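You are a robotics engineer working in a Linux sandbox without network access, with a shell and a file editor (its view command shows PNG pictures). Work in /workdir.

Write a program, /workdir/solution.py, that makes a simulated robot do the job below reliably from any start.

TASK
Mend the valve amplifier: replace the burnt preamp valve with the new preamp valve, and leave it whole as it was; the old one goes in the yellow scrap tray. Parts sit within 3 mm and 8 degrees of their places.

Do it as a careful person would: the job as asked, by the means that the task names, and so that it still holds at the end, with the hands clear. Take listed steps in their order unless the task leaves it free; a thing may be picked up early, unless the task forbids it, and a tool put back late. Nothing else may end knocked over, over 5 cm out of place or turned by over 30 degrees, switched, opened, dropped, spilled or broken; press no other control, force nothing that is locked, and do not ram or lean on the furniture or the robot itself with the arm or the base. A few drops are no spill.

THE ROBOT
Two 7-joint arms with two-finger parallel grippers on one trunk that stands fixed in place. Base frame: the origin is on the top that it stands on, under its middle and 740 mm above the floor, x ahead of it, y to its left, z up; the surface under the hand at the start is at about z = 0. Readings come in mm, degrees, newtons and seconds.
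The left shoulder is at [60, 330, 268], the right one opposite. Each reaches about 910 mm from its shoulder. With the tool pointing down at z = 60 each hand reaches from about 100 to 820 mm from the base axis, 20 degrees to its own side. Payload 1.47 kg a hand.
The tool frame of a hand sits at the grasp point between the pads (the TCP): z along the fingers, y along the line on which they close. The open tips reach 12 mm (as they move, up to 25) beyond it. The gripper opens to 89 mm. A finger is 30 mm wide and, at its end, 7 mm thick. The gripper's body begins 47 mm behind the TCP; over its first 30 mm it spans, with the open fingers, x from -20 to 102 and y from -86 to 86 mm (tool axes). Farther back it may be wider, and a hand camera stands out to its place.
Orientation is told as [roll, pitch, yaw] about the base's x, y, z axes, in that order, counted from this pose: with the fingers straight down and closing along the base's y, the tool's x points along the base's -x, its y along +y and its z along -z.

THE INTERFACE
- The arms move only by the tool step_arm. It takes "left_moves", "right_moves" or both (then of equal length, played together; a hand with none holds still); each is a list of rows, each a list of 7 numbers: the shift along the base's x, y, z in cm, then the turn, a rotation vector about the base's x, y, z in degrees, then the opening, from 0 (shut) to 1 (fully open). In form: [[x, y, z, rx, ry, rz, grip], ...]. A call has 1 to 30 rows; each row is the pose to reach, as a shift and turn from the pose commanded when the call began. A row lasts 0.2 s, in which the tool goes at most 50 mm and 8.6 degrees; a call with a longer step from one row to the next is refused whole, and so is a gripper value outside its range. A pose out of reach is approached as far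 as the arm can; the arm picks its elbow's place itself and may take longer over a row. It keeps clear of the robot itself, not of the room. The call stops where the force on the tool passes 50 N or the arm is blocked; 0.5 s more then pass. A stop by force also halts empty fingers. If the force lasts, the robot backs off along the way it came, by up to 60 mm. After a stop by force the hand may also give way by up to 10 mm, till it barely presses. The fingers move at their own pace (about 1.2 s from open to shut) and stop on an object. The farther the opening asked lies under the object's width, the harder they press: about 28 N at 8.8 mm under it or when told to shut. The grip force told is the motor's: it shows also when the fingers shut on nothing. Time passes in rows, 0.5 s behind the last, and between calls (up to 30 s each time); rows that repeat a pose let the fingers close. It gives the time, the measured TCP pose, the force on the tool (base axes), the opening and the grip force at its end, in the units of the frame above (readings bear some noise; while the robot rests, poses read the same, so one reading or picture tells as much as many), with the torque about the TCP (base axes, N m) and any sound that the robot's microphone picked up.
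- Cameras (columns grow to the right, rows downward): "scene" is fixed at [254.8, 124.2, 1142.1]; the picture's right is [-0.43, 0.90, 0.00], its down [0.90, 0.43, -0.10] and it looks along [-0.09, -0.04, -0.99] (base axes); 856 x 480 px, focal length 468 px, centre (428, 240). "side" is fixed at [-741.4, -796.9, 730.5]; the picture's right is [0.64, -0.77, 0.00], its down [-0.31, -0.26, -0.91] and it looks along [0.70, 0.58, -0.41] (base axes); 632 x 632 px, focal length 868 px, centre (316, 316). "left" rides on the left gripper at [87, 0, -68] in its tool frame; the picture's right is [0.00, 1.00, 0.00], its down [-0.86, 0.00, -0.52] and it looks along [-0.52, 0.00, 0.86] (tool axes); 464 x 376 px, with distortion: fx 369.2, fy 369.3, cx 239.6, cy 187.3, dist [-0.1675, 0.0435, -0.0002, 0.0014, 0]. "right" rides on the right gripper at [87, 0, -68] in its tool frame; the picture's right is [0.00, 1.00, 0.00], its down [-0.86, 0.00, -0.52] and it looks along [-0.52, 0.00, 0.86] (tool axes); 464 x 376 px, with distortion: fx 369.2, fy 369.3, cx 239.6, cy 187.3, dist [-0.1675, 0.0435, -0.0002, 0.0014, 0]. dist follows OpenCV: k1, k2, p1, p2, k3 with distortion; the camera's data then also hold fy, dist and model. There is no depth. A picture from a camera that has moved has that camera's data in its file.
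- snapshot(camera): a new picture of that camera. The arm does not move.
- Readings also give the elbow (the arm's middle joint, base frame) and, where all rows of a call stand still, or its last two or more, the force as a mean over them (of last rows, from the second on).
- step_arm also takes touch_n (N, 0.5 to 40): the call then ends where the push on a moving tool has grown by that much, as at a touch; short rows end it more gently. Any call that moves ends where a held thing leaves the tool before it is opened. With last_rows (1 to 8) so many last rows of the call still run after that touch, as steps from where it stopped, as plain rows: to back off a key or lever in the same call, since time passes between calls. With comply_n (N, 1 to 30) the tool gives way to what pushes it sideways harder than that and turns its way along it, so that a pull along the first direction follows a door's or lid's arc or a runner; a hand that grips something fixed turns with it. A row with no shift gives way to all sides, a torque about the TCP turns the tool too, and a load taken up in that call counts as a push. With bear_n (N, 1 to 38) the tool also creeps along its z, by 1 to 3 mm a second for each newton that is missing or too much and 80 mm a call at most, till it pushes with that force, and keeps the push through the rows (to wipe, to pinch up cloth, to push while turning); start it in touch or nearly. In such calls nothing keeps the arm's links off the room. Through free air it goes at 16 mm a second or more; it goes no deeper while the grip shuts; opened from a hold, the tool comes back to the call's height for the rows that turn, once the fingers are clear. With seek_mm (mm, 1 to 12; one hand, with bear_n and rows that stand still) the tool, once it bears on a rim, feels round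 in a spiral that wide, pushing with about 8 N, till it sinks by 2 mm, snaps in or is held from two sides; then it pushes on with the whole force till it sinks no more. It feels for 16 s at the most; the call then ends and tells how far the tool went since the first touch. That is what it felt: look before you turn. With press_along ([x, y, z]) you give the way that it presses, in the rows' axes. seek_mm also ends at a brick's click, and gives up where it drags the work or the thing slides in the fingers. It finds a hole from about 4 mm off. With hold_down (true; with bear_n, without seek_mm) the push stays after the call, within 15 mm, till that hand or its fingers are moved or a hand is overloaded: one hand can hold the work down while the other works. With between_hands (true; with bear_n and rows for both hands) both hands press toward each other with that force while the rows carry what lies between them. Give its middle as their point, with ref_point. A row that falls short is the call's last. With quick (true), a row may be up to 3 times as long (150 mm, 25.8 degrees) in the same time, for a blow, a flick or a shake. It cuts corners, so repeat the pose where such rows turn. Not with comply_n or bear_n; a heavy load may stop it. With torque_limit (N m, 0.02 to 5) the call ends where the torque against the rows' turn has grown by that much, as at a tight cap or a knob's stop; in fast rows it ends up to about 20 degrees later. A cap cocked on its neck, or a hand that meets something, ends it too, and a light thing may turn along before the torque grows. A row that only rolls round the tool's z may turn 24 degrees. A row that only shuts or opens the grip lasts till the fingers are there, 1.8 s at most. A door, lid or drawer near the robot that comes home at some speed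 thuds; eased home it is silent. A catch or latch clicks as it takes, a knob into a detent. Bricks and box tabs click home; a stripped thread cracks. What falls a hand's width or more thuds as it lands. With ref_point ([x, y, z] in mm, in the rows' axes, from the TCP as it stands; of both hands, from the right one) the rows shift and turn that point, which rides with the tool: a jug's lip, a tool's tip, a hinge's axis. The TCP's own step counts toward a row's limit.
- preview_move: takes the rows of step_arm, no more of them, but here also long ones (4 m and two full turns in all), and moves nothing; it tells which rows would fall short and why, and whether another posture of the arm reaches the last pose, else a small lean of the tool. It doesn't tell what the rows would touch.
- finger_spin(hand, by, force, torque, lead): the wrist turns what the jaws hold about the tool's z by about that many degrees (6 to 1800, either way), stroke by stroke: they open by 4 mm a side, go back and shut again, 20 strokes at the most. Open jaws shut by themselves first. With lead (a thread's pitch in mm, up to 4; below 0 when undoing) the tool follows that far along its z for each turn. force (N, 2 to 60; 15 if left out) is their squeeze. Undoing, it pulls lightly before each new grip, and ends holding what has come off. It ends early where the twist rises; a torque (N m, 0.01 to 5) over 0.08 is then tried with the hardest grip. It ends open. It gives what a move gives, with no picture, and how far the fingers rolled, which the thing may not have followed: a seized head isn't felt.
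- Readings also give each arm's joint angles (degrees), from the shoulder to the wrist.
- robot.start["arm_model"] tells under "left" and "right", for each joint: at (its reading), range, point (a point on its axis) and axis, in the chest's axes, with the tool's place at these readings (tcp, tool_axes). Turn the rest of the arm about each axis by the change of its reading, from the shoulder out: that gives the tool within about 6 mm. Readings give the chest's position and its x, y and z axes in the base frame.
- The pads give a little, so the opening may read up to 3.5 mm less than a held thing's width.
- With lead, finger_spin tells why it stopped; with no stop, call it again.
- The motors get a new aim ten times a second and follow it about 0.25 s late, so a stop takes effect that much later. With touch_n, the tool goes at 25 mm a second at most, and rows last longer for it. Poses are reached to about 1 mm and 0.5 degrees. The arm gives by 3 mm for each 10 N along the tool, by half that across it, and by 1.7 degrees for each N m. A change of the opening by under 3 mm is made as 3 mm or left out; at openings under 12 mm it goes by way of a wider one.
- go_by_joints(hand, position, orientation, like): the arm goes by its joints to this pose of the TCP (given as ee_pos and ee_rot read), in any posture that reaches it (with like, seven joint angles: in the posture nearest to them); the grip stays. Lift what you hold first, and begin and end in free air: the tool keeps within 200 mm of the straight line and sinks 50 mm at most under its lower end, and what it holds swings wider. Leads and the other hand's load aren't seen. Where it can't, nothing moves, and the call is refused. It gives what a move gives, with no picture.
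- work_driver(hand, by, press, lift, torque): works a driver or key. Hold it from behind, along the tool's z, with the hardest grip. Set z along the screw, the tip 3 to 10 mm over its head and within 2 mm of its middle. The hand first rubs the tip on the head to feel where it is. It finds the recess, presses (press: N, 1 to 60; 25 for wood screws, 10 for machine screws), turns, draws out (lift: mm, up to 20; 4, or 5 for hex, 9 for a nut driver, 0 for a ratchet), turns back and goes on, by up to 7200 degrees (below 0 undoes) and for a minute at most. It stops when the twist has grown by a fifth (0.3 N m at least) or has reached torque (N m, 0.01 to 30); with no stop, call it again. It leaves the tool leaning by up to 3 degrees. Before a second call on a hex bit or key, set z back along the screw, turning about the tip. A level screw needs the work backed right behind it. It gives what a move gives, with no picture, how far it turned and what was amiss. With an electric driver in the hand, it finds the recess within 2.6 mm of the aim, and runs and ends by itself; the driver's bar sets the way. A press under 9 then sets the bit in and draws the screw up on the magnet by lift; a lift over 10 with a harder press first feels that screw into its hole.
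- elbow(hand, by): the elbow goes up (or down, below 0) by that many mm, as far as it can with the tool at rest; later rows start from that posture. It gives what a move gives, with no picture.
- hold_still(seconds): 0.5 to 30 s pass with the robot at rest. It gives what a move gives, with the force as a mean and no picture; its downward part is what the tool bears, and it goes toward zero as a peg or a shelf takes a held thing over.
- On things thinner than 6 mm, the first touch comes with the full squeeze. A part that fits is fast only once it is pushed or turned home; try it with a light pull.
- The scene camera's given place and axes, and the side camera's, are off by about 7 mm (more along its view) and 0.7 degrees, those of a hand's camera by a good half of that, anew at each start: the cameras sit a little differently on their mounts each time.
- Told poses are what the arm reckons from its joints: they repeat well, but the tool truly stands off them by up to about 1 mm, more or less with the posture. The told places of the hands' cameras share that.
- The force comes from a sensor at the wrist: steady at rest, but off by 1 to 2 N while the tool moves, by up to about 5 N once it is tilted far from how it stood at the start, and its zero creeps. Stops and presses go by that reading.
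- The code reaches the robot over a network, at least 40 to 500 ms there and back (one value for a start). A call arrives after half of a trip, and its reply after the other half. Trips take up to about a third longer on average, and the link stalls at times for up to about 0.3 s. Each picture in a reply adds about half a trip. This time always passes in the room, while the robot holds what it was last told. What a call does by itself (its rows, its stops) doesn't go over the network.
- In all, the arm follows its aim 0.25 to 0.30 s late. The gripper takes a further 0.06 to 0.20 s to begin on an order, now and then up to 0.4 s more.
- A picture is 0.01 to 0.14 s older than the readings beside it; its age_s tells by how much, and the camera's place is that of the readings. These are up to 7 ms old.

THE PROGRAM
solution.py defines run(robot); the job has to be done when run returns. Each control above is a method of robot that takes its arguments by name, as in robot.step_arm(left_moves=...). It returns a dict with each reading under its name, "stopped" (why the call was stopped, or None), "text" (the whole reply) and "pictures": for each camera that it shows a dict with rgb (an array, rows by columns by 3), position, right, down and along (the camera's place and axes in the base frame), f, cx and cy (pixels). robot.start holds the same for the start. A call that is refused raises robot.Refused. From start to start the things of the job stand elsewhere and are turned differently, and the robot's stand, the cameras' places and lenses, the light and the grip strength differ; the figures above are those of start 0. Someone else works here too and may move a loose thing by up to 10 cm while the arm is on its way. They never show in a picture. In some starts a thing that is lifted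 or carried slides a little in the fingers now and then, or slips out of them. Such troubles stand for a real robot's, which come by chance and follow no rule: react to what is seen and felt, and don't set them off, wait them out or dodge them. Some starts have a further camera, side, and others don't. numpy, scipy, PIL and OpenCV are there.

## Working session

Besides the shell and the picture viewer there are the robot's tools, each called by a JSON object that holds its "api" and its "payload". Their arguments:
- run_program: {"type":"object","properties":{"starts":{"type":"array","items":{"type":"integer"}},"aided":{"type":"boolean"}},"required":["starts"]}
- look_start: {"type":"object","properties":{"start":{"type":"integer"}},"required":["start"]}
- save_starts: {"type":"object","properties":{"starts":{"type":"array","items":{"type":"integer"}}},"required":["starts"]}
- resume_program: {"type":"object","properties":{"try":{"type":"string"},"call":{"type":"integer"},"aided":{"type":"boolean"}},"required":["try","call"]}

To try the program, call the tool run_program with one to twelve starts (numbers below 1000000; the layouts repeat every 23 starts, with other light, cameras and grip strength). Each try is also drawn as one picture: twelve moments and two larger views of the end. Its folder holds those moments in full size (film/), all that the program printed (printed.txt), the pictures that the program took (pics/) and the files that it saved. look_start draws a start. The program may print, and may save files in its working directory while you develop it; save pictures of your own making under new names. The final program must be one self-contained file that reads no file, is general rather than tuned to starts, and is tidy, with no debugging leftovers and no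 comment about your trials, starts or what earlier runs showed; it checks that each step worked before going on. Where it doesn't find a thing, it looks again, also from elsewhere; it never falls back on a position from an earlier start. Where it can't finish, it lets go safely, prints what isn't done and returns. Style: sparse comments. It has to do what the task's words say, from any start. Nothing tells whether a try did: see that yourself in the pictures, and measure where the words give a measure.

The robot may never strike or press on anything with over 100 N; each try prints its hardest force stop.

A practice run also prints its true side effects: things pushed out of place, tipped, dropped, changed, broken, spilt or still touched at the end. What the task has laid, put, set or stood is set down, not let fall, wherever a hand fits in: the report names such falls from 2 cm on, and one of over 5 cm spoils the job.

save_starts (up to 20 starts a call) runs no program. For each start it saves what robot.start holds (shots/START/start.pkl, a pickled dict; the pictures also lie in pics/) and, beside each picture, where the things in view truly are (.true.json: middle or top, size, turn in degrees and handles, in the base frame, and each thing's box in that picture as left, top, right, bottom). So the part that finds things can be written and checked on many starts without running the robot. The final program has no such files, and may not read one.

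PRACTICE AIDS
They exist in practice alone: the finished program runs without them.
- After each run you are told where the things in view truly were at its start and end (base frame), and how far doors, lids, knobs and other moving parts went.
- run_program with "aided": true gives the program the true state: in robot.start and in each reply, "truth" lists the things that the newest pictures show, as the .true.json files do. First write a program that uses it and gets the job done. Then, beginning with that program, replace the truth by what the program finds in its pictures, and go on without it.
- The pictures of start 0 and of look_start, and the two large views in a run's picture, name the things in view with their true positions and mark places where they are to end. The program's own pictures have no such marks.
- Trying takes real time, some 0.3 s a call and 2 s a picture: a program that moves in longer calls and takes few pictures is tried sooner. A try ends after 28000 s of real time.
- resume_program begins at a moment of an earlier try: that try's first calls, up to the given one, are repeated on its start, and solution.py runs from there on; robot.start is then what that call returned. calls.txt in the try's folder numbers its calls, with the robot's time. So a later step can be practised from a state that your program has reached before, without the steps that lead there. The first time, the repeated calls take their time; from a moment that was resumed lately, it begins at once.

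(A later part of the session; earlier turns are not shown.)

```bash
cd /workdir/dev && cat p3_tfind.py p4_job.py
```

```text
class Finder:
    """Scores guesses at a rod's pose by how its shape shows in some views.

    A guess is a row: x and y of the top of the shank, the level that the rod rests on, its bearing and its tilt."""

    def __init__(self, rod, views, room, near):
        self.rod, self.views, self.room, self.near = rod, views, room.without(rod), near
        self.props = self.room.widened(4)
        self.cues, self.bustle = [], []
        for view in views:
            scale = view.K[0, 0] / np.linalg.norm(view.eye - near)
            light = cv2.GaussianBlur(view.light, (0, 0), np.sqrt(max((.7 * scale) ** 2 - .5, .1)))
            slope = np.hypot(*np.gradient(light)) * scale
            self.cues.append(np.float32(np.dstack([light, slope / (slope + .045), view.hue])))
            plain = np.maximum(1 - np.linalg.norm(view.hue, axis=-1) / .4, 0)
            self.bustle.append(cv2.GaussianBlur(np.float32(self.cues[-1][..., 1] * plain), (0, 0), 7 * scale))

    def poses(self, guesses):
        rod = self.rod
        x, y, level, yaw, tilt = guesses.T
        cos, sin, yaw = np.cos(np.radians(tilt)), np.sin(np.radians(tilt)), np.radians(yaw)
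        rise = np.max([rod.top * cos + rod.base * sin, rod.shank * cos + rod.width / 2 * sin], 0)
        return np.c_[x, y, level + rise], np.c_[sin * np.cos(yaw), sin * np.sin(yaw), cos]

    def pose(self, guess):
        (head,), (axis,) = self.poses(guess[None])
        return Pose(head, frame(axis)).moved(0, 0, -self.rod.top)

    def guess(self, pose):
        head, axis = pose([0, 0, self.rod.top]), pose.R[:, 2]
        guess = np.array([[*head[:2], 0, bearing(axis), np.degrees(np.arccos(np.clip(axis[2], -1, 1)))]])
        guess[0, 4] = 0 if guess[0, 4] < 10 else 90 if guess[0, 4] > 82 else guess[0, 4]
        guess[0, 2] = head[2] - self.poses(guess)[0][0, 2]
        return guess

    def traits(self, view, cues, heads, axes):
        radius, shank, dome = self.rod.width / 2, self.rod.shank, self.rod.domed
        rays = unit(view.eye - heads)
        facing = (axes * rays).sum(1, keepdims=True)
        across = unit(np.cross(axes, rays) + 1e-6)
        head, foot, right, ahead = (view.pixel(heads + offset) @ [[1], [1j]] for offset in
                                    (0, -shank * axes, radius * across, radius * np.cross(rays, across)))
        shrink = 1 / (1 + facing * shank / np.linalg.norm(view.eye - heads, axis=1, keepdims=True)) - 1

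        def probe(down, x, y, image=cues):
            """The cues at a share of the way down the shank, and x, y radii to its side and toward its head."""
            z = head + (foot - head) * down + (1 + shrink * down) * ((right - head) * x + (ahead - head) * y)
            return sample(image, np.stack([z.real, z.imag], -1))

        def rims(gap):
            x, y = np.cos(np.linspace(.45, 2.7, 5)), np.sin(np.linspace(.45, 2.7, 5))
            return dict(side=probe(np.repeat([.1, .37, .63, .9], 2), np.tile([1, -1], 4) * (1 + gap), 0),
                        head=probe(0, x * (1 + gap), y * (np.maximum(abs(facing), dome) + gap)),
                        foot=probe(1, x * (1 + gap), -y * (abs(facing) + gap)), neck=probe(0, x * .85, -y * (facing + gap)))

        def front(down, x, depth=1., shift=0.):
            return probe(down, x, shift - facing * np.sqrt(depth ** 2 - x ** 2))

        def end(down, size):
            return probe(down, size * around[0], size * around[1] * abs(facing))[..., 0]

        def comb(down):
            """How much more the light changes across the axis than along it."""
            light = probe(np.repeat([down - .05, down + .05], 9), np.tile(np.linspace(-.6, .6, 9), 2), 0)[..., 0].reshape(-1, 2, 9)
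            return np.tanh((abs(np.diff(light, axis=2)).mean(1) - abs(np.diff(light, axis=1))[:, 0, 1:]) / .1)

        inner, outer, three = rims(-.26), rims(.28), np.array([-.45, 0, .45])
        around = np.cos(np.arange(6) * np.pi / 3), np.sin(np.arange(6) * np.pi / 3)
        cap = probe(0, .38 * around[0], .38 * around[1] + .25 * dome * (1 - abs(facing)))
        body = front(np.repeat([.25, .5, .7], 3), np.tile(three, 3))
        outside = np.concatenate([outer['side'], outer['head'], outer['foot']], 1)
        ground = np.median(outside[..., 0], 1)[:, None]
        found = dict(busy_cap=np.c_[cap[..., 1], inner['head'][..., 1]], busy_body=body[..., 1], busy_ground=outside[..., 1],
                     tint=np.minimum(np.linalg.norm(np.concatenate([cap, body], 1)[..., 2:], axis=-1) / .4, 1),
                     cap=np.tanh((cap[..., 0] - ground) / .4), band=np.tanh((body[:, :3, 0] - ground) / .4),
                     core=np.tanh((body[:, 3:, 0] - ground) / .4))
        for name in inner:
            change = outer[name] - inner[name]
            found['dark_' + name] = np.tanh(change[..., 0] / .25)
            found['sharp_' + name] = np.tanh(abs(change[..., 0]) / .25 + abs(change[..., 2:]).sum(-1) / .25)
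        sideways = np.clip(2.5 - 3 * abs(facing), 0, 1)
        if dome:
            rings = [front(np.repeat([.11, .84], 3), np.tile(three, 2), .86, shift)[..., 0] for shift in (0, -.2, .2)]
            pip = probe(-.37, np.array([0, -.55, .55]), 0)
            red = probe(np.repeat([.6, .8], 11), np.tile(np.linspace(-1.25, 1.25, 11), 2), 0)[..., 2].reshape(-1, 2, 11).mean(1)
            found.update(rings=np.tanh((rings[0] - (rings[1] + rings[2]) / 2) / .08),
                         pip=np.tanh((pip[:, 1:, 0].min(1, keepdims=True) - pip[:, :1, 0]) / .15) * sideways,
                         pins=comb(1.13) * sideways, comb_cap=comb(-.14) * sideways, busy_pins=probe(1.13, three, 0)[..., 1] * sideways,
                         busy_pip=(pip[:, :1, 1] - pip[:, 1:, 1]) * sideways, busy_beyond=probe(1.37, three, 0)[..., 1] * sideways,
                         dark_plate=np.tanh((front(.02, three)[..., 0] - front(-.1, three)[..., 0]) / .3) * sideways,
                         bright_pins=np.tanh((probe(1.13, three, 0)[..., 0] - probe(.94, three, 0)[..., 0]) / .3) * sideways,
                         stripe=np.tanh((red[:, 1:-1] - np.maximum(red[:, 2:], red[:, :-2])).max(1, keepdims=True) / .15))
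        else:
            found.update(hole=np.tanh((end(0, .72) - end(0, .15) - .2) / .4) * np.clip(3 * facing - .3, 0, 1),
                         mouth=np.tanh((end(1, 1.1) - end(1, .65)) / .3) * np.clip(-3 * facing - .3, 0, 1),
                         streak=np.tanh((body[..., 0].reshape(-1, 3, 3).max(2) - inner['side'][..., 0].mean(1)[:, None]) / .5))
        seen = probe(np.array([0, 0, 0, 1]), np.array([-1, 0, 1, 0]), np.array([0, 1, 0, 0]), view.clear).min(1) > .5
        return {name: values.mean(1) for name, values in found.items()}, seen & self.room.in_sight(view.eye, heads + 4 * UP)

    def mean_traits(self, guesses):
        found = [self.traits(view, cues, *self.poses(guesses)) for view, cues in zip(self.views, self.cues)]
        count = sum(seen for _, seen in found)
        return {name: sum(traits[name] * seen for traits, seen in found) / np.maximum(count, 1) for name in found[0][0]}, count

    def score(self, guesses):
        traits, count = self.mean_traits(guesses)
        heads, axes = self.poses(guesses)
        level, tilt = guesses[:, 2], guesses[:, 4]
        score = np.where(tilt == 0, *(sum(weight * traits.get(name, 1) for name, weight in looks.items()) for looks in self.rod.looks))
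        sunk = self.room.depth(heads[:, None] - axes[:, None] * self.rod.shank * [[0], [.5], [1]]) + 2
        unpropped = (tilt < 32) | (self.props.at(heads) < level + 8)
        return (np.minimum(score, score * np.sqrt(count / len(self.views))) - 9 * (count == 0)
                - np.clip(sunk / 6, 0, 5) - (tilt % 90 > 0) * (.7 + 4 * unpropped))

    def seeds(self, radius):
        xy = self.room.xy[np.linalg.norm(self.room.xy - self.near[:2], axis=-1) < radius]
        top, seeds = self.room.at(xy), []
        places = np.r_[np.c_[xy, 0 * top][top < 30], np.c_[xy, top][np.isin(top, self.room.SHELVES)]]
        for tilt, turns in ((0, 1), (45, 10), (72, 14), (90, 20)):
            guesses = np.c_[places, np.full((len(places), 2), [0, tilt])]
            heads = self.poses(guesses)[0]
            seen = [sample(view.clear, view.pixel(heads)) * self.room.in_sight(view.eye, heads + 4 * UP) for view in self.views]
            busy = sum(sample(image, view.pixel(heads)) * share for view, image, share in zip(self.views, self.bustle, seen))
            best = np.argsort(-busy / np.maximum(sum(seen), 1))[:900]
            seeds += [guesses[best] + [0, 0, 0, yaw, 0] for yaw in np.arange(turns) * 360 / turns]
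        return np.concatenate(seeds)

    def refine(self, guesses, rounds=6, step=2.):
        """The best guesses after some rounds of trying out their neighbours, and their scores."""
        random = np.random.default_rng(0)
        for i in range(rounds):
            guesses = guesses[:max(120 >> i, 6)]
            nudges = random.normal(size=(len(guesses), 40, 5)) * [1, 1, 0, 4, 4] * step * .7 ** i
            nudges[:, 0] = 0
            nudges[..., 4] *= guesses[:, 4:] % 90 > 0
            tried = guesses[:, None] + nudges
            scores = self.score(tried.reshape(-1, 5)).reshape(len(guesses), -1)
            order = np.argsort(-scores.max(1))
            guesses, scores = tried[order, scores.argmax(1)[order]], scores.max(1)[order]
        return guesses, scores

    def search(self, radius):
        seeds = self.seeds(radius)
        return self.refine(seeds[np.argsort(-self.score(seeds))])


class Worker:
    """The left arm with its camera: looking, travelling, picking up and setting down."""

    def __init__(self, robot):
        self.robot, self.room = robot, Room()
        self.arm, self.other = Arm(robot, 'left'), Arm(robot, 'right')
        picture, arm, room = robot.start['pictures']['left'], self.arm, self.room
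        self.told = arm.rot.T @ (picture['position'] - arm.pos), arm.rot.T @ camera_axes(picture)
        self.mount, self.grey, self.floor = self.told, 0., 300
        self.held = self.in_hand = None
        columns = [room.disc(foot - [back, 0, 0], 63 - back / 3, 900)
                   for foot, back in product((arm.shoulder, self.other.shoulder), (0, 45))]
        room.put('robot', *columns, room.disc(np.zeros(3), 46, 45), room.block(Pose([-9, 0, 0]), (81, 25), 100),
                 room.block(Pose([-100, 0, 0]), (90, 25), 900))

    def take(self):
        picture = self.robot.snapshot(camera='left')['pictures']['left']
        return picture, self.arm.pos, camera_axes(picture) @ self.told[1].T

    def view(self):
        return View(*self.take(), self.mount, self.arm.width, self.grey)

    def hull(self, opening, margin):
        """Points on the hand in tool axes; its body gets a wider margin than the fingers."""
        return np.concatenate([box_points(low - margin - 3 * (i > 5), high + margin + 3 * (i > 5), 9 if i < 6 else 18)
                               for i, (low, high) in enumerate(hand_boxes(opening))])

    def forearm_lift(self, p, T):
        points = self.arm.forearm(p, T)
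        heights = self.room.at(points)
        return (heights * (heights < TALL) - points[:, 2]).max()

    def fits(self, p, T, hull, room, wrist_range=160):
        return self.arm.may_reach(p, T, wrist_range) and room.depth(p + hull @ T.T) < 0 and self.forearm_lift(p, T) < 0

    def routes(self, p, T):
        """Rows to a pose that pass over the things on the table and round the robot's own columns."""
        arm, held = self.arm, self.held
        hull = self.hull(held.span if held else arm.grip, 10)
        if held:
            hull = np.r_[hull, self.in_hand(held.points(9, 10))]
        poses = [(arm.p, arm.T)] + arm.path(arm.p, arm.T, p, T, np.clip(np.linalg.norm(p - arm.p) / 24, .1, 8), 2.5)
        share = np.linspace(0, 1, len(poses))
        floor = self.floor if np.linalg.norm((p - arm.p)[:2]) > 50 else 0
        wide, tracks = self.room.widened(6), []
        for bow in ((0, 0), (45, 0), (90, 0), (140, 0), (0, 45), (0, 110), (0, -45), (60, 60), (60, -60), (-40, 0)):
            track = np.array([q for q, _ in poses]) + np.sin(np.pi * share)[:, None] * [*bow, 0]
            points = np.array([q + hull @ R.T for q, (_, R) in zip(track, poses)])
            heights = self.room.at(points)
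            lift = np.maximum((np.maximum(heights * (heights < TALL), floor) - points[..., 2]).max(1), 0)
            lift = np.maximum(lift, [self.forearm_lift(q, R) for q, (_, R) in zip(track, poses)])
            crowded = (heights > TALL).sum() / 3 + (wide.at(points) > TALL).sum() / 15
            tracks.append((crowded + np.hypot(*bow) / 4 + lift.max(), track, lift))
        for _, track, lift in sorted(tracks, key=itemgetter(0))[:3]:
            away = abs(np.arange(len(poses)) - np.arange(len(poses))[:, None])
            track[:, 2] = (track[:, 2] + lift - 8 * np.maximum(away - 2, 0)).max(1)
            fine = [(q, R) for q, (_, R) in zip(track, poses)]
            fine = arm.path(arm.p, arm.T, *fine[0], 8, 2.5) + fine + arm.path(*fine[-1], p, T, 8, 2.5)
            rows, step = [(arm.p, arm.T)], 28 if held else 42
            for pose, (q, R) in zip(fine, fine[1:]):
                if np.linalg.norm(q - rows[-1][0]) > step or np.linalg.norm(rotvec(R @ rows[-1][1].T)) > 8:
                    rows.append(pose)
            yield rows[1:] + [(p, T)] * 2

    def travel(self, p, T, then=None):
        """Goes to a pose if there is a way, and if the place then is in reach from there."""
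        self.arm.raise_elbow()
        for rows in self.routes(np.array(p, float), T):
            if self.arm.reaches(rows + ([] if then is None else [(then, T)])):
                check(self.arm.follow(rows), 'the arm was stopped on its way')
                return True
        return False

    def aim(self, target, yaw, distance, pitch=0.):
        T = tool(yaw, pitch)
        return target - T @ (self.mount[0] + distance * self.mount[1][:, 2]), T

    def look_round(self, target, distance, count=3):
        """Views of a point from sides as different as the room allows."""
        arm, room, hull, options = self.arm, self.room, self.hull(self.arm.grip, 10), []
        ring = circle(target, UP, 6, 4)
        ring[:, 2] = np.maximum(ring[:, 2], np.minimum(room.at(ring), target[2] + 35))
        for side in range(0, 360, 15):
            for farther, skew, slant in product((0, 45, 100), (0, 35, -35), (30, 21, 40)):
                eye, T = target + spin([0, 0, side]) @ spin([0, -slant, 0]) @ UP * (distance + farther), tool(side + skew)
                p = eye - T @ self.mount[0]
                if self.fits(p, T, hull, room, 150) and room.in_sight(eye, ring).all():
                    options.append((arm.wrist_angle(p, T) - skew, p, T))
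                    break
        if not options:
            return []
        angles = np.array([option[0] for option in options])
        span = min(np.ptp(angles), 85 * (count - 1))
        now = arm.wrist_angle(arm.p, arm.T)
        middle = np.clip(now, angles.min() + span / 2, angles.max() - span / 2)
        views, used = [], []
        for wanted in middle + np.linspace(-.5, .5, count) * span * (1 if now < middle else -1):
            for _ in range(min(8, len(options))):
                options.sort(key=lambda option: abs(option[0] - wanted) + sum(abs(option[0] - a) < 35 for a in used) * 150)
                angle, p, T = options.pop(0)
                if self.travel(p, T):
                    views.append(self.view())
                    used.append(angle)
                    break
        return views

    def places_round(self, point):
        """Where to look for a thing last known at a point: there, and then farther and farther afield."""
        places = [np.array([x, y, 25.]) for x, y in product((40, 250, 460), (-420, -210, 0, 210, 420, 630))]
        places = [place for place in places if np.linalg.norm(place - point) > 90 and self.room.at(place) < TALL]
        return [point] + sorted(places, key=lambda place: np.linalg.norm(place - point))[:7]

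    def leads(self, rod):
        """Points that are worth a close look for a rod."""
        if not rod.lost:
            yield rod.middle(), []
        for place in self.places_round(rod.middle()):
            self.room.put(rod.name)
            log('TAG', rod.name, 'far')
            views, tried = self.look_round(place, 340), []
            if not views:
                continue
            finder = Finder(rod, views, self.room, place)
            for guess, score in zip(*finder.search(190)):
                if score > -2.5 and len(tried) < 2 and all(np.linalg.norm(guess[:2] - other) > 40 for other in tried):
                    tried.append(guess[:2])
                    log('lead', guess, score)
                    rod.pose = finder.pose(guess)
                    self.room.stamp(rod)
                    yield rod.middle(), views

    def locate_rod(self, rod, count):
        last, rod.marked = rod.pose, False
        self.arm.move(grip=rod.width + 30)
        for point, far in self.leads(rod):
            log('TAG', rod.name, 'near')
            views = self.look_round(point, 210, count)
            if not views:
                continue
            guesses, scores = Finder(rod, views + far, self.room, point).search(45)
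            finder = Finder(rod, views, self.room, point)
            guesses, scores = finder.refine(guesses[:1].repeat(6, 0), 4, 1.)
            log('found', guesses[0], scores[0])
            if scores[0] > -.5:
                rod.pose, rod.lost = finder.pose(guesses[0]), False
                self.room.stamp(rod)
                return views
        rod.pose, rod.lost = last, True
        self.room.put(rod.name)
        raise Trouble(f'the {rod.name} is nowhere to be seen')

    def reach_for(self, part):
        """Brings the open hand over the best grip that the room allows, and returns its place."""
        arm, room, tried = self.arm, self.room.without(part), []
        wide, now, grasps, options = room.widened(1), arm.wrist_angle(arm.p, arm.T), part.grasps(), []
        for span, (play, surcharge) in product({grasp[1] for grasp in grasps}, ((18, 0), (11, 30))):
            hull = self.hull(span + play, 1.5)
            for cost, width, p, T in grasps:
                if width == span and self.fits(p, T, hull, room, 178):
                    wrist, tight = arm.wrist_angle(p, T), wide.depth(p + hull @ T.T) > 0
                    cost += surcharge + abs(wrist - now) / 400 + 50 * (abs(wrist) > 165) + 60 * tight
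                    options.append((cost, span, span + play, p, T))
        for _, part.span, opening, p, T in sorted(options, key=itemgetter(0)):
            if len(tried) < 30 and (opening, id(T)) not in tried:
                tried.append((opening, id(T)))
                if opening != arm.grip:
                    arm.move(grip=opening)
                if self.travel(p + HOVER * UP, T, then=p):
                    log('grasp', _, opening, p, rotvec(T @ DOWN))
                    return p
        raise Trouble(f'the {part.name} is out of reach')

    def take_hold(self, part, p, T):
        arm = self.arm
        arm.move(p + HOVER * UP, T, rest=1)
        arm.move(p, step=5, rest=1, touch_n=4)
        check(np.linalg.norm(arm.pos - p) < 4, f'the fingers met something over the {part.name}')
        arm.move(grip=0)
        check(abs(arm.width - part.span) < 3, f'the fingers missed the {part.name}')

    def carry(self, part, height):
        arm = self.arm
        self.held, self.in_hand = part, Pose(arm.pos, arm.T).inverse() @ part.pose
        self.room.put(part.name)
        check(arm.follow([(arm.p + UP * z, arm.T) for z in np.r_[2:16:2, 20:height:8, height]]),
              f'the {part.name} did not come up')

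    def follow_held(self):
        self.held.pose = Pose(self.arm.pos, self.arm.T) @ self.in_hand

    def gauge(self, view):
        """Measures again how the held part sits in the fingers."""
        part, hand = self.held, Pose(self.arm.pos, self.arm.T)
        self.follow_held()
        pivot = Pose(part.pose([0, 0, part.length]), hand.R)
        unmoved = part.refit([view], np.divide(part.CARRIED, 6), pivot, (3, 2))[1]
        pose, share = max((part.refit([view], part.CARRIED, pivot, reaches) for reaches in (NEAR, FAR)), key=itemgetter(1))
        check(share > .35, f'the {part.name} is askew in the fingers')
        slid = pose.gap(part.pose) > 3.5 or np.linalg.norm(rotvec(pose.R @ part.pose.R.T)) > 2
        if isinstance(part, Valve) or (slid and share > unmoved + .1):
            self.in_hand = hand.inverse() @ pose

    def pose_for(self, pose):
        """The tool pose that brings the held part to a pose."""
        hand = pose @ self.in_hand.inverse()
        return hand.p, hand.R

    def let_go(self):
        arm, part = self.arm, self.held
        self.follow_held()
        arm.move(grip=part.span + 14)
        self.held, part.lost = None, False
        self.room.stamp(part)
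        arm.move(arm.p + UP * HOVER, step=12, rest=1)

    def lower(self, p, force, play=8):
        """Goes down until the held part touches; tells how far that was above the expected height."""
        arm = self.arm
        arm.move(p - UP * play, step=3, touch_n=force)
        check(arm.width > self.held.span - 3, f'the {self.held.name} slipped out')
        return arm.pos[2] - p[2] if 'changed by as much' in arm.text else -np.inf

    def free_spots(self, half, near):
        """Places on the bare table for a rectangle in line with a pose, the nearest to it first."""
        room = self.room
        taken = ~room.bare | (room.top > 0)
        n = int(np.hypot(*half) / room.CELL) + 1
        offsets = room.CELL * np.moveaxis(np.mgrid[-n:n + 1, -n:n + 1], 0, -1)
        inside = np.float32((abs(offsets @ near.R[:2, :2]) <= half).all(-1))
        blocked = cv2.filter2D(np.float32(taken), -1, inside)
        elbow_room = ndimage.distance_transform_edt(room.top < 40) * room.CELL
        reach = np.linalg.norm(room.xy - self.arm.shoulder[:2], axis=-1)
        cost = np.linalg.norm(room.xy - near.p[:2], axis=-1) + 4 * np.maximum(95 - elbow_room, 0) + 5 * blocked
        cost += 2 * np.maximum(280 - reach, 0) + 1e3 * ((reach < 215) | (reach > 700) | (room.xy[..., 0] < 100))
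        for _ in range(6):
            spot = room.xy.reshape(-1, 2)[cost.argmin()]
            yield Pose(np.r_[spot, 0], near.R)
            cost[np.linalg.norm(room.xy - spot, axis=-1) < 50] = 1e6

    def poses_down(self, spot):
        """Sets of tool poses that put the held part on a spot: standing, or else lying."""
        part = self.held
        if not isinstance(part, Rod):
            yield [self.pose_for(spot)]
            return
        x, _, z = self.in_hand.R[:, 2]
        lean = np.degrees(np.arctan2(x, -z))
        for pitch in (lean, lean - 90 * np.sign(lean)) if part.span == part.width else [0]:
            R = tool(0, pitch) @ self.in_hand.R
            foot = Pose(UP * (R[2, 2] < .7) * part.width / 2 - R[:, 2] * [1, 1, 0] * part.length / 2, R)
            yield [self.pose_for(spot.moved(0, 0, 0, yaw) @ foot) for yaw in range(0, 360, 20) if abs(pitch) < 72]

    def set_down(self, spots):
        arm, part = self.arm, self.held
        hull = self.hull(part.span + 14, 1)
        effort = lambda pose: abs(arm.wrist_angle(*pose) - arm.wrist_angle(arm.p, arm.T)) + abs(arm.wrist_angle(*pose)) / 2
        for poses in chain(*zip(*map(self.poses_down, spots))):
            poses = [(p, T) for p, T in poses if self.fits(p, T, hull, self.room)]
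            for p, T in sorted(poses, key=effort)[:6]:
                if self.travel(p + UP * 16, T, then=p):
                    if abs(self.lower(p, 2)) < 10:
                        return self.let_go()
                    arm.move(p + UP * HOVER)
                    break
        raise Trouble(f'there is no place for the {part.name}')
```

```bash
cd /workdir/dev && cat p5_steps.py dbg.py; cut -c1-300 p1_looks.py; cat fin.py
```

```text
class Job(Worker):
    def __init__(self, robot):
        super().__init__(robot)
        self.amp, self.socket, self.cage, self.shield = Amplifier(), Socket(), Cage(), Shield()
        self.old, self.new = Valve('burnt valve'), Valve('new valve')
        self.tray, self.shots, self.troubled = None, [], False

    def survey(self):
        arm, shift = self.arm, 15 * len(self.shots)
        if not self.shots:
            for q in np.array([[100., -30, -100, 95, 0, 70, -90], [150, -10, -168, 80, 0, 75, -90]]):
                self.other.by_joints(*self.other.forward(q)[:2], q)
        arm.move(arm.p + UP * max(400 - arm.p[2], 0), grip=OPEN)
        log('TAG', 'survey')
        for x, y in ((230, 470), (230, 100), (210, -200)):
            p, T = self.aim(np.array([x + shift, y, 0.]), 180 - shift / 2, 560, 20)
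            q = arm.posture(p, T)
            if (q is not None and arm.by_joints(p, T, q)) or self.travel(p, T):
                self.shots.append(self.take())
        check(self.shots, 'the table is out of view')
        self.map_table()

    def map_table(self):
        room, pictures = self.room, [shot[0] for shot in self.shots]
        self.mount = measure_mount(pictures, self.told)
        self.grey = np.median([light_and_hue(picture['rgb'])[1] for picture in pictures], (0, 1, 2))
        views = [View(*shot, self.mount, OPEN, self.grey) for shot in self.shots]
        check(self.find_amp(views), 'the amplifier is not to be seen')
        check(self.find_tray(views), 'the scrap tray is not to be seen')
        score, board = room.match(views, 'green', 12, (44, 39))
        log('board', score, board.p)
        if score > .3:
            room.put('board', room.block(board, (50, 45), 12), room.disc(board.p, 20, 21))
        self.new.pose, self.new.lost = board if score > .3 else self.amp.pose.moved(0, -220), True
        self.cage.pose = self.amp.pose.moved(0, 0, DECK)
        room.stamp(self.cage)
        room.scan(views, self.arm.shoulder)
        self.floor = 65

    def find_amp(self, views):
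        amp, fits = Amplifier(), []
        score, chassis = self.room.match(views, 'red', 50, (72, 142))
        for turn in (0, 180):
            amp.pose = chassis.moved(0, 0, 0, turn).moved(-amp.BACK, 0)
            fits.append(amp.refit(views, [10, 10, .01, .01, .01, 4], reaches=(12, 8, 5, 3, 2)))
        pose, share = max(fits, key=itemgetter(1))
        log('amp', score, pose.p, share)
        if score > .3 and share > .3 and pose.gap(self.amp.pose) > 8:
            self.place_amp(pose)
        return score > .3 and share > .3

    def place_amp(self, pose):
        self.amp.pose, self.socket.pose = pose, pose.moved(0, self.amp.SOCKET, DECK)
        self.room.put('amplifier', *self.amp.heights(self.room))

    def find_tray(self, views):
        room = self.room
        score, tray = room.match(views, 'yellow', 18, (65, 50))
        log('tray', score, tray.p, bearing(tray.R[:, 0]))
        if score > .6:
            self.tray = tray
            room.put('tray', room.block(tray, (66, 51), 26) - room.block(tray, (55, 40), 22))
        return score > .6

    def locate_tray(self):
        for place in self.places_round(self.tray.p):
            log('TAG', 'tray')
            views = self.look_round(place, 360, 2)
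            if views and self.find_tray(views):
                return views
        raise Trouble('the scrap tray is nowhere to be seen')

    def locate_cage(self):
        cage, room, last = self.cage, self.room, self.cage.pose
        for place in self.places_round(cage.middle())[:4]:
            log('TAG', 'cage far')
            views = self.look_round(place * [1, 1, 0] + UP * 110, 380)
            for level in (0, DECK) * bool(views):
                within = np.linalg.norm(room.xy - place[:2], axis=-1) < 200
                score, handle = room.match(views, 'wood', level + 104, (8, 26), within)
                cage.pose = handle.moved(0, 0, level, 180 * (handle.R[:, 0] @ last.R[:, 0] < 0))
                cage.pose, share = cage.refit(views, [6, 6, .1, .01, .01, 8], reaches=(14, 10, 7, 4, 2, 2))
                if score > .3 and share > .4:
                    cage.lost = False
                    return room.stamp(cage)
        cage.pose = last
        raise Trouble('the cage is not to be seen standing anywhere')

    def locate(self, part):
        if part is self.cage:
            return self.locate_cage()
        views = self.locate_rod(part, 4 if part is self.new else 3)
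        if part is self.new and part.upright():
            part.find_stripe(views, self.room.without(part))

    def in_socket(self, part):
        return isinstance(part, Rod) and part.upright() and part.pose.gap(self.socket.pose) < 8

    def approach(self, part):
        """Brings the open hand over a part, and returns the place where it is to grip."""
        if not self.in_socket(part):
            return self.reach_for(part)
        p, part.span = self.socket.pose([0, 0, part.GRIP + 2]), part.width
        self.arm.move(grip=part.width + 14)
        check(self.travel(p + HOVER * UP, self.socket.pose.R @ tool(0)), 'the socket is out of reach')
        return p

    def sight(self, part, view):
        """How a part has shifted from where it was thought to be, or None if it isn't there."""
        if isinstance(part, Valve) and self.in_socket(part):
            return Pose() if self.sight_socket(view) else None
        if isinstance(part, Valve) or not part.upright():
            finder = Finder(part, [view], self.room, part.middle())
            guesses, scores = finder.refine(finder.guess(part.pose).repeat(6, 0), 4, 1.2)
            log('sight', finder.pose(guesses[0]).p - part.pose.p, scores[0])
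            return Pose() if scores[0] > -3 else None
        pose, share = part.refit([view], part.RESTING, reaches=FAR)
        return pose @ part.pose.inverse() if share > .6 else None

    def sight_socket(self, view):
        pose, share = self.socket.refit([view], self.socket.RESTING, reaches=WIDE)
        if share > .5 and self.socket.empty:
            self.socket.pose = pose
        return share > .5 and pose.gap(self.socket.pose) < 3

    def pick(self, part):
        arm = self.arm
        for _ in range(3):
            if part.lost or (part is self.new and not self.in_socket(part)):
                self.locate(part)
            p = self.approach(part)
            log('TAG', part.name, 'over')
            shift = self.sight(part, self.view())
            if shift:
                part.pose = shift @ part.pose
                break
            self.lose(part)
        check(shift, f'the {part.name} is not where it was seen')
        part.lost, seated = True, self.in_socket(part)
        if seated and part is self.shield:
            self.socket.pose = Pose(part.pose.p, self.socket.pose.R)
        self.take_hold(part, shift(p), shift.R @ arm.T)
        self.settle(part)
        self.carry(part, 100 if part is self.cage else 66 if seated else 30)

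    def lose(self, part):
        part.lost = True
        self.arm.move(self.arm.p + UP * 60)
        if part.pose.p[2] > DECK - 5:
            self.recheck_amp()

    def recheck_amp(self):
        log('TAG', 'amp')
        views = self.look_round(self.amp.pose([30, 0, DECK]), 450)
        check(views and self.find_amp(views), 'the amplifier is not to be seen')

    def settle(self, part):
        """Works out where the closed fingers have brought a part that still rests on its place."""
        hand = Pose(self.arm.pos, self.arm.T)
        if isinstance(part, Rod) and part.span == part.width:
            local = hand.inverse() @ part.pose
            axis = unit(local.R[:, 2] * [1, 0, 1])
            part.pose = hand @ Pose(local([0, 0, 30]) * [1, 0, 1], spin(np.degrees(np.cross(local.R[:, 2], axis))) @ local.R)
            part.pose = part.pose.moved(0, 0, -30)
        part.marked = False
        if part is self.old or hand.R[:, 2] @ part.pose.R[:, 2] > -.998:
            return
        log('TAG', part.name, 'grip')
        view = self.view()
        if part is self.new and not part.find_stripe([view], Room()):
            return
        pose, share = part.refit([view], part.GRIPPED, Pose(part.pose([0, 0, part.length]), hand.R), WIDE)
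        if share > .3:
            part.pose, part.marked = pose, share > .5

    def park(self):
        part, at = self.held, self.amp.pose.moved
        half, near = {self.cage: ((45, 123), at(60, 400)), self.shield: ((30, 30), at(120, 200))}.get(part, ((40, 40), at(150, -190)))
        self.set_down(self.free_spots(half, near))

    def press_home(self, home, clear):
        """Lowers the held part from the height clear onto its home, pushes it in and lets go."""
        arm, part, snaps = self.arm, self.held, self.arm.snaps
        p, T = self.pose_for(home)
        arm.move(p + UP * clear, T, step=8, rest=2)
        above = self.lower(p, 4)
        if above > 13:
            arm.move(rest=8, bear_n=6, seek_mm=3)
            above = self.lower(np.r_[arm.p[:2], p[2]], 4)
        check(abs(above) < 13, f'the {part.name} does not go onto its place')
        for more, options in ((0, {}), (3, {}), (6, {}), (6, {'seek_mm': 3})):
            arm.move(rest=9, bear_n=part.PUSH + more, **options)
            if arm.snaps > snaps or arm.stopped:
                break
        if not arm.stopped:
            arm.move(arm.p + UP * (part.PUSH + more) / 4, rest=1)
        check(arm.snaps > snaps, f'the {part.name} did not snap home')
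        self.in_hand = Pose(arm.pos, arm.T).inverse() @ home
        self.let_go()
        log('TAG', part.name, 'home')
        view = self.view()
        if part is self.new:
            arm.move(T=self.socket.pose.R @ tool(0), rest=1)
            view = self.view()
            part.find_stripe([view], Room())
        part.pose, share = part.refit([view], part.SEATED)
        off = home.inverse() @ part.pose
        log('off', off.p, bearing(off.R[:, 0]), share)
        check(share > .5 and off.gap(Pose()) < 2.5 and abs(bearing(off.R[:, 0])) < 5, f'the {part.name} does not sit right')

    def take_cage_off(self):
        cage = self.cage
        if not cage.lost:
            log('TAG', 'cage round')
            pose, share = cage.refit(self.look_round(cage.pose([0, 0, cage.ROOF]), 220), cage.RESTING, reaches=WIDE)
            cage.lost = share < .4
        if cage.lost:
            self.locate_cage()
        else:
            cage.pose = pose
        if cage.pose.gap(self.amp.pose.moved(0, 0, DECK)) < 12:
            self.place_amp(cage.pose.moved(0, 0, -DECK))
        self.pick(cage)
        self.shield.pose = self.socket.pose.moved(0, 0, 0, 180)
        self.room.stamp(self.shield)
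        self.park()

    def take_shield_off(self):
        self.old.pose = self.socket.pose.moved(0, 0, 2)
        self.room.stamp(self.old)
        self.pick(self.shield)
        self.park()

    def scrap_old_valve(self):
        old = self.old
        self.pick(old)
        self.socket.empty = True
        self.locate_tray()
        self.set_down(self.tray.moved(x, y, 4) for x, y in ((0, 0), (25, 0), (-25, 0)))
        finder = Finder(old, self.locate_tray(), self.room, self.tray.p)
        guesses, scores = finder.search(85)
        log('found', guesses[0], scores[0])
        old.lost = True
        check(scores[0] > -2 and (abs(self.tray.inverse()(finder.pose(guesses[0])([0, 0, 27]))) < [60, 45, 40]).all(),
              'the burnt valve is not in the tray')

    def keyed(self):
        """Whether the new valve is held straight, with its stripe toward the camera."""
        return self.new.marked and abs(bearing(self.in_hand.R[:, 0])) < 30

    def fit_new_valve(self):
        valve = self.new
        for _ in range(4):
            self.pick(valve)
            if self.keyed():
                break
            self.park()
        check(self.held, 'the new valve could not be taken with its stripe in view')
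        home = lambda: self.socket.pose.moved(0, 0, 2, 180)
        check(self.travel(*self.pose_for(home().moved(0, 0, 42))), 'the socket is out of reach')
        log('TAG', 'socket')
        view = self.view()
        check(self.sight_socket(view), 'the socket is not where it was')
        self.follow_held()
        check(valve.find_stripe([view], Room()), 'the stripe has turned out of view')
        self.in_hand = Pose(self.arm.pos, self.arm.T).inverse() @ valve.pose
        self.gauge(view)
        check(self.keyed(), 'the new valve has turned in the fingers')
        self.press_home(home(), 16)
        self.socket.empty = False

    def put_shield_on(self):
        self.pick(self.shield)
        for _ in range(3):
            if self.in_hand.R[2, 2] < -.998:
                break
            self.park()
            self.pick(self.shield)
        home = self.socket.pose.moved(0, 0, 0, bearing(DOWN @ self.in_hand.R[:, 0]))
        check(self.travel(*self.pose_for(home.moved(0, 0, 72))), 'the socket is out of reach')
        log('TAG', 'shield up')
        view = self.view()
        check(self.sight_socket(view), 'the socket is not where it was')
        self.gauge(view)
        self.press_home(home, 66)

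    def put_cage_on(self):
        self.pick(self.cage)
        home = self.amp.pose.moved(0, 0, DECK)
        check(self.travel(*self.pose_for(home.moved(0, 0, 100))), 'the amplifier is out of reach')
        log('TAG', 'cage up')
        self.gauge(self.view())
        self.press_home(home, 90)

    def recover(self):
        """After trouble: notes where a dropped part should lie, sets a held one down, and frees the hand."""
        arm, part = self.arm, self.held
        if part and arm.width < part.span - 3:
            self.held, part.lost = None, True
            part.pose = Pose(arm.pos * [1, 1, 0], self.amp.pose.R)
        elif not part and arm.grip == 0:
            arm.move(grip=arm.width + 14)
        arm.move(arm.p + UP * np.clip(260 - arm.p[2], 0, 100), step=10)
        if self.held:
            self.park()

    def attempt(self, step, tries=4):
        for _ in range(tries):
            try:
                if self.troubled:
                    self.recover()
                self.troubled = False
                step()
                return True
            except (Trouble, self.robot.Refused) as trouble:
                print(f'Trouble: {trouble}.')
                log('TROUBLE', trouble)
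                self.troubled = True
        return False

    def withdraw(self):
        arm = self.arm
        if self.troubled:
            self.attempt(lambda: None, 2)
        if self.held:
            self.lower(arm.p * [1, 1, 0], 3)
            self.let_go()
        arm.move(arm.p + UP * max(320 - arm.p[2], 0))


def run(robot):
    robot = Spy(robot)
    job = Job(robot)
    log_job(job)
    steps = [(job.survey, 'find the amplifier'), (job.take_cage_off, 'take the cage off'),
             (job.take_shield_off, 'take the shield off'), (job.scrap_old_valve, 'put the burnt valve in the scrap tray'),
             (job.fit_new_valve, 'fit the new valve'), (job.put_shield_on, 'put the shield back'),
             (job.put_cage_on, 'put the cage back')]
    while steps and job.attempt(steps[0][0]):
        steps.pop(0)
    job.withdraw()
    print('Not done: ' + ', '.join(words for _, words in steps) + '.' if steps else 'The amplifier is mended.')

import pickle as _pk
_D={}
def log(*a):
    if a[0]=='TAG': _D['spy'].tag='_'.join(a[1:]).replace(' ','_'); return
    if a[0] in('found','sight','off','refit','TROUBLE','stripe'): a=a+tuple(_truth(a))
    with open('log.txt','a') as f: print(*[np.round(x,2) if isinstance(x,(np.ndarray,float)) else x for x in a],file=f)
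class Spy:
    def __init__(s,r): s.r=r; s.start=r.start; s.Refused=r.Refused; s.n=0; s.truth={}; s.tag=''; s.note(r.start); s.pics=[]; s.last=r.start; _D['spy']=s
    def note(s,o):
        for t in o.get('truth',[]): s.truth[t['name']+('_top' if 'top' in t else '')]=t
    def __getattr__(s,name):
        def call(**kw):
            s.n+=1
            try: o=getattr(s.r,name)(**kw)
            except s.Refused as e:
                log(s.n,name,'REFUSED',str(e)[:200]); raise
            s.note(o)
            opt={k:v for k,v in kw.items() if not k.endswith('_moves') and k not in('position','orientation','like','hand')}
            h='right' if 'right_moves' in kw or kw.get('hand')=='right' else 'left'
            if name=='snapshot':
                p=dict(o['pictures'][kw['camera']]); p.pop('rgb')
                s.pics.append(dict(n=s.n,tag=s.tag,cam=kw['camera'],pic=p,truth=o.get('truth'),pos=s.last['left_ee_pos'],rot=s.last['left_ee_rot'],w=s.last['left_grip_width']))
                cv2.imwrite(f"v{s.n:03d}_{s.tag}.png",o['pictures'][kw['camera']]['rgb'][...,::-1])
                _pk.dump(s.pics,open('pics.pkl','wb'))
                log(s.n,'snap',s.tag)
            elif name=='preview_move':
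                if 'every row is in reach' not in o['text']: log(s.n,'preview',o['text'][:120])
            else:
                s.last=o
                extra=[l[:150] for l in o['text'].split('\n') if not l.startswith(('left_','right_','time','chest','left joints allow','right joints allow'))]
                log(s.n,name[:4],h[0],'t',o['time'],o[h+'_ee_pos'],o[h+'_ee_rot'],'F',o[h+'_contact_force'],'M',o[h+'_moment'],'w',o[h+'_grip_width'],'J',[int(j) for j in o[h+'_joint angles']],opt or '',extra or '')
            return o
        return call

NAMES={'cage':'valve cage','shield':'valve shield','burnt':'burnt preamp valve','new':'new preamp valve','socket':'new preamp valve'}
def _truth(a):
    s=_D['spy']; t=s.truth.get(NAMES.get(s.tag.split('_')[0]))
    return ['| T',t['centre'],t['yaw'],t['tilt']] if t else []
def log_job(job):
    _D['job']=job
    if 'hook' in globals(): hook(job)


LOOKS = {
    'new valve': (dict(busy_cap=4.8, busy_body=1.3, busy_ground=-4, tint=-6.9, band=-1.5, core=0.5, sharp_side=3.5, dark_head=4.6, sharp_head=5.3, dark_foot=-3.2, sharp_foot=5.7, dark_neck=2.5, sharp_neck=3.7, rings=1, busy_pins=-0.3, bias=-21.3),
                  dict(busy_cap=5.6, busy_body=-0.4, busy_ground=-1.3, tint=-4.7, cap=1.3, core=1.2, sharp_side=0.6, dark_head=4, sharp_head=3.5, dark_foot=0.7, sharp_foot=3.8, dark_neck=-0.3, sharp_neck=0.9, rings=6.2, pins=1.9, busy_pins=1.1, busy_pip=3.7, busy_beyond=-1.3, bright_pins=1.8, stripe
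    'burnt valve': (dict(tint=1.4, cap=2.2, band=-1.9, core=-0.9, sharp_side=1.2, dark_head=-2.7, sharp_head=0.9, sharp_foot=1.3, dark_neck=-1.5, rings=3, bias=-12.2),
                    dict(cap=1.4, band=-3.4, dark_side=2.1, sharp_side=2.8, dark_head=-3.8, sharp_head=1.4, sharp_foot=1.7, dark_neck=-3, rings=-1.4, pip=-0.6, comb_cap=-1.8, busy_pins=0.9, busy_pip=1.9, bright_pins=0.5, stripe=1.9, bias=-18.2)),
    'shield': (dict(dark_side=-0.4, sharp_side=1.5, dark_head=-3.6, sharp_head=0.5, dark_neck=-3.8, sharp_neck=1.2, hole=5.2, streak=-0.5, bias=-11.1),
               dict(busy_body=1.5, tint=-0.8, cap=0.4, dark_side=-4.5, sharp_side=0.3, dark_head=-0.7, sharp_head=-1.5, dark_foot=-1.3, sharp_foot=3.2, dark_neck=0.8, sharp_neck=2.1, hole=4, mouth=5.7, streak=3, bias=-12.4))}
import re,textwrap,sys
D='/workdir/dev/'
L={}; exec(open(D+'p1_looks.py').read(),L)
looks='\n# Weights of the traits by which each rod shows in a picture: standing, and not standing.\nLOOKS = {\n'
for n,two in L['LOOKS'].items():
    looks+=f"    '{n}': (\n"
    for w in two:
        looks+=textwrap.fill('dict('+', '.join(f'{a}={b:g}' for a,b in w.items())+'),',116,initial_indent=' '*8,subsequent_indent=' '*13)+'\n'
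    looks+='    ),\n'
looks+='}\n'
src=''.join(open(D+f+'.py').read() for f in 'p1_core p2_view p3_room p3_sparts p3_tfind p4_job p5_steps'.split())
src=src.replace('\n\n\nclass Trouble','\n'+looks+'\n\nclass Trouble',1)
src='\n'.join(l for l in src.split('\n') if not re.match(r'\s*(log\(|log_job|robot = Spy)',l))
open('/workdir/solution.py' if len(sys.argv)<2 else sys.argv[1],'w').write(src)
compile(src,'s','exec')
print(src.count('\n'),'lines; longest',max(map(len,src.split('\n'))))
```

```bash
cd /workdir/dev && grep -n -i -E "lead|found|TROUBLE|blocked" /workdir/runs/023_start28/log.txt | cut -c1-260 | head -50; cat t_reach.py; cat cases.py
```

```text
79:found [ 264.5  -329.7     4.     -4.67    0.  ] 2.91
87:lead [ 111.33 -132.41    0.     86.64   39.44] -1.0
96:found [ 112.19 -131.69    0.     96.08   37.25] -1.96 | T [112.0, -139.0, 24.0] 14.0 42
103:lead [ 126.62 -169.68    0.    110.03   76.73] -2.02
113:found [ 118.4  -152.21    0.    306.2    90.  ] -4.13 | T [112.0, -139.0, 24.0] 14.0 42
116:lead [ -93.02 -346.13    0.     48.06   90.  ] -0.16
122:133 step l t 225.9 [-120.1, -353.2, 133.3] [0.1, 0.0, -7.1] F [0.0, 0.3, -0.1] M [-0.04, 0.01, 0.0] w 50.7 J [100, 60, 11, 40, -9, 79, -79]  ['stops so far: 1', "stopped in row 3 (left hand): the arm was blocked (arm near the robot's body); the commanded p
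123:TROUBLE the arm was stopped on its way | T [112.0, -139.0, 24.0] 14.0 42
124:134 step l t 227.3 [-120.3, -353.9, 150.5] [0.0, 0.0, -7.1] F [0.5, -0.1, 0.7] M [0.02, 0.07, -0.01] w 50.7 J [101, 61, 11, 36, -10, 82, -79]  ["left hand out of reach, approached as far as the arm can: row 4 (row 4: the arm would meet the robot's body; sh
126:137 step l t 229.7 [-120.3, -353.7, 149.8] [0.1, 0.0, -7.1] F [0.3, 0.3, 0.0] M [-0.04, 0.05, -0.02] w 50.7 J [100, 61, 11, 36, -10, 82, -79]  ['stops so far: 3', "stopped in row 1 (left hand): the arm was blocked (arm near the robot's body); the commanded
127:TROUBLE the arm was stopped on its way | T [112.0, -139.0, 24.0] 14.0 42
142:lead [ -93.22 -346.24    0.     50.74   90.  ] -0.77
148:164 step l t 266.6 [-119.8, -354.0, 133.3] [-0.1, 0.2, -8.2] F [0.5, 0.3, -0.1] M [-0.05, 0.08, -0.01] w 50.7 J [100, 60, 11, 41, -9, 79, -80]  ['stops so far: 4', "stopped in row 3 (left hand): the arm was blocked (arm near the robot's body); the commande
149:TROUBLE the arm was stopped on its way | T [112.0, -139.0, 24.0] 14.0 42
161:lead [ -92.81 -377.47    0.    255.22   90.  ] -0.77
168:190 step l t 306.7 [-163.1, -335.2, 141.7] [0.0, 0.0, 130.0] F [0.2, 0.5, 0.3] M [-0.07, 0.02, -0.01] w 50.7 J [97, 59, 26, 43, -23, 80, 66]  ['stops so far: 5', "stopped in row 7 (left hand): the arm was blocked (arm near the robot's body); the commanded 
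169:TROUBLE the arm was stopped on its way | T [112.0, -139.0, 24.0] 14.0 42
170:191 step l t 308.0 [-162.7, -336.2, 154.3] [0.1, 0.0, 130.1] F [0.5, 0.0, 1.3] M [0.0, 0.06, -0.01] w 50.7 J [98, 59, 26, 41, -23, 82, 66]  ['stops so far: 6', "stopped in row 3 (left hand): the arm was blocked (arm near the robot's body); the commanded po
from cases import *
globals().update({k:v for k,v in g.items() if k!='log'})
import collections,time
def mk(d,cage=True):
    job=Job(types.SimpleNamespace(start=START)); job.room=room_of(d,cage); return job
def why(job,part,extra=18):
    arm,room=job.arm,job.room.without(part); hull=job.hull(part.width+extra,1.5); c=collections.Counter(); best=[]
    for cost,span,p,T in part.grasps():
        hull=job.hull(span+extra,1.5)
        pts=p+hull@T.T; dep=room.at(pts)-pts[:,2]; i=dep.argmax()
        r=(int(not arm.may_reach(p,T,165)), int(room.depth(pts)>=0), int(job.forearm_lift(p,T)>=0))
        c[r]+=1
        best.append((sum(r),float(max(round(dep.max(),1),0)),round(cost),r,hull[i].round().tolist(),pts[i].round().tolist(),round(job.forearm_lift(p,T)),round(arm.wrist_angle(p,T)),rotvec(T@DOWN).round().tolist(),p.round().tolist()))
    print(extra,dict(c))
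    for b in sorted(best,key=lambda b:b[:3])[:2]: print('  ',b)
if __name__=='__main__':
  ims=[]
  for d,part,X in [('019_start64',Valve('new valve'),[24.1,-217.7,0,185.3,90]),('019_start60',Valve('new valve'),[305,-8,0,171,90]),('019_start62',Valve('new valve'),[345,-275.8,0,287,90]),('019_start63',Valve('new valve'),[273,-245.7,0,171,90]),('019_start67',Valve('new valve'),[247.9,-79.5,0,114,90])]:
    job=mk(d); f=Finder(part,[],job.room,np.zeros(3)); part.pose=f.pose(np.array(X,float)); print(d,part.name,X); why(job,part); why(job,part,10)
    job.room.stamp(part); im=cv2.applyColorMap(np.uint8(np.clip(np.sqrt(job.room.top)*18,0,255)),cv2.COLORMAP_JET)[::-1,::-1][20:260,130:460]; ims.append(im.copy())
  mont(ims,'/tmp/m1.png',3,1.3)
import sys,pickle,os; sys.path.insert(0,'/workdir/dev')
from ds import *
import types
g=lib('p1_core','p1_looks','p2_view','p3_room','p3_sparts','p3_tfind','p4_job','p5_steps'); g['log']=lambda *a:None
N={'v':'new preamp valve','d':'new preamp valve','s':'valve shield','o':'burnt preamp valve'}
START=pickle.load(open('/workdir/shots/0/start.pkl','rb'))
def offline(d):
    """mount, grey, room things for a run"""
    f=f'/tmp/cache_{d}.pkl'
    if os.path.exists(f): return pickle.load(open(f,'rb'))
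    S=[p for p in shots(d) if p['tag']=='survey']
    job=g['Job'](types.SimpleNamespace(start=START))
    job.shots=[(p['pic'],np.array(p['pos'],float),g['camera_axes'](p['pic'])@TOLD[1].T) for p in S]; job.told=TOLD; job.map_table()
    out=dict(mount=job.mount,grey=job.grey,things={k:v.astype(np.float16) for k,v in job.room.things.items()},bare=job.room.bare)
    pickle.dump(out,open(f,'wb')); return out
def mkview(p,mount,grey):
    q=p['pic']; T=np.array([q[k] for k in('right','down','along')]).T@TOLD[1].T
    v=g['View'](q,np.array(p['pos'],float),T,mount,p['w'],grey); v.info=p; return v
def load(d,tags):
    o=offline(d); return [mkview(p,o['mount'],o['grey']) for p in shots(d,tags)]
def room_of(d,cage=True):
    o=offline(d); r=g['Room'](); r.things={k:v.astype(float) for k,v in o['things'].items()}; r.bare=o['bare']
    r.put('x' if cage else 'cage'); return r
RUNS=[d.split('/')[-1] for d in sorted(glob.glob('/workdir/runs/01[0-4]_*'))]
def cases(runs=RUNS):
    for d in runs:
        P=pickle.load(open(f'/workdir/runs/{d}/pics.pkl','rb'))
        for k in 'vsod':
            T=[t for p in P if p['tag'] in(k+'far',k+'near') for t in p['truth'] if t['name']==N[k]]
            if T: yield d,k,T[-1]
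```

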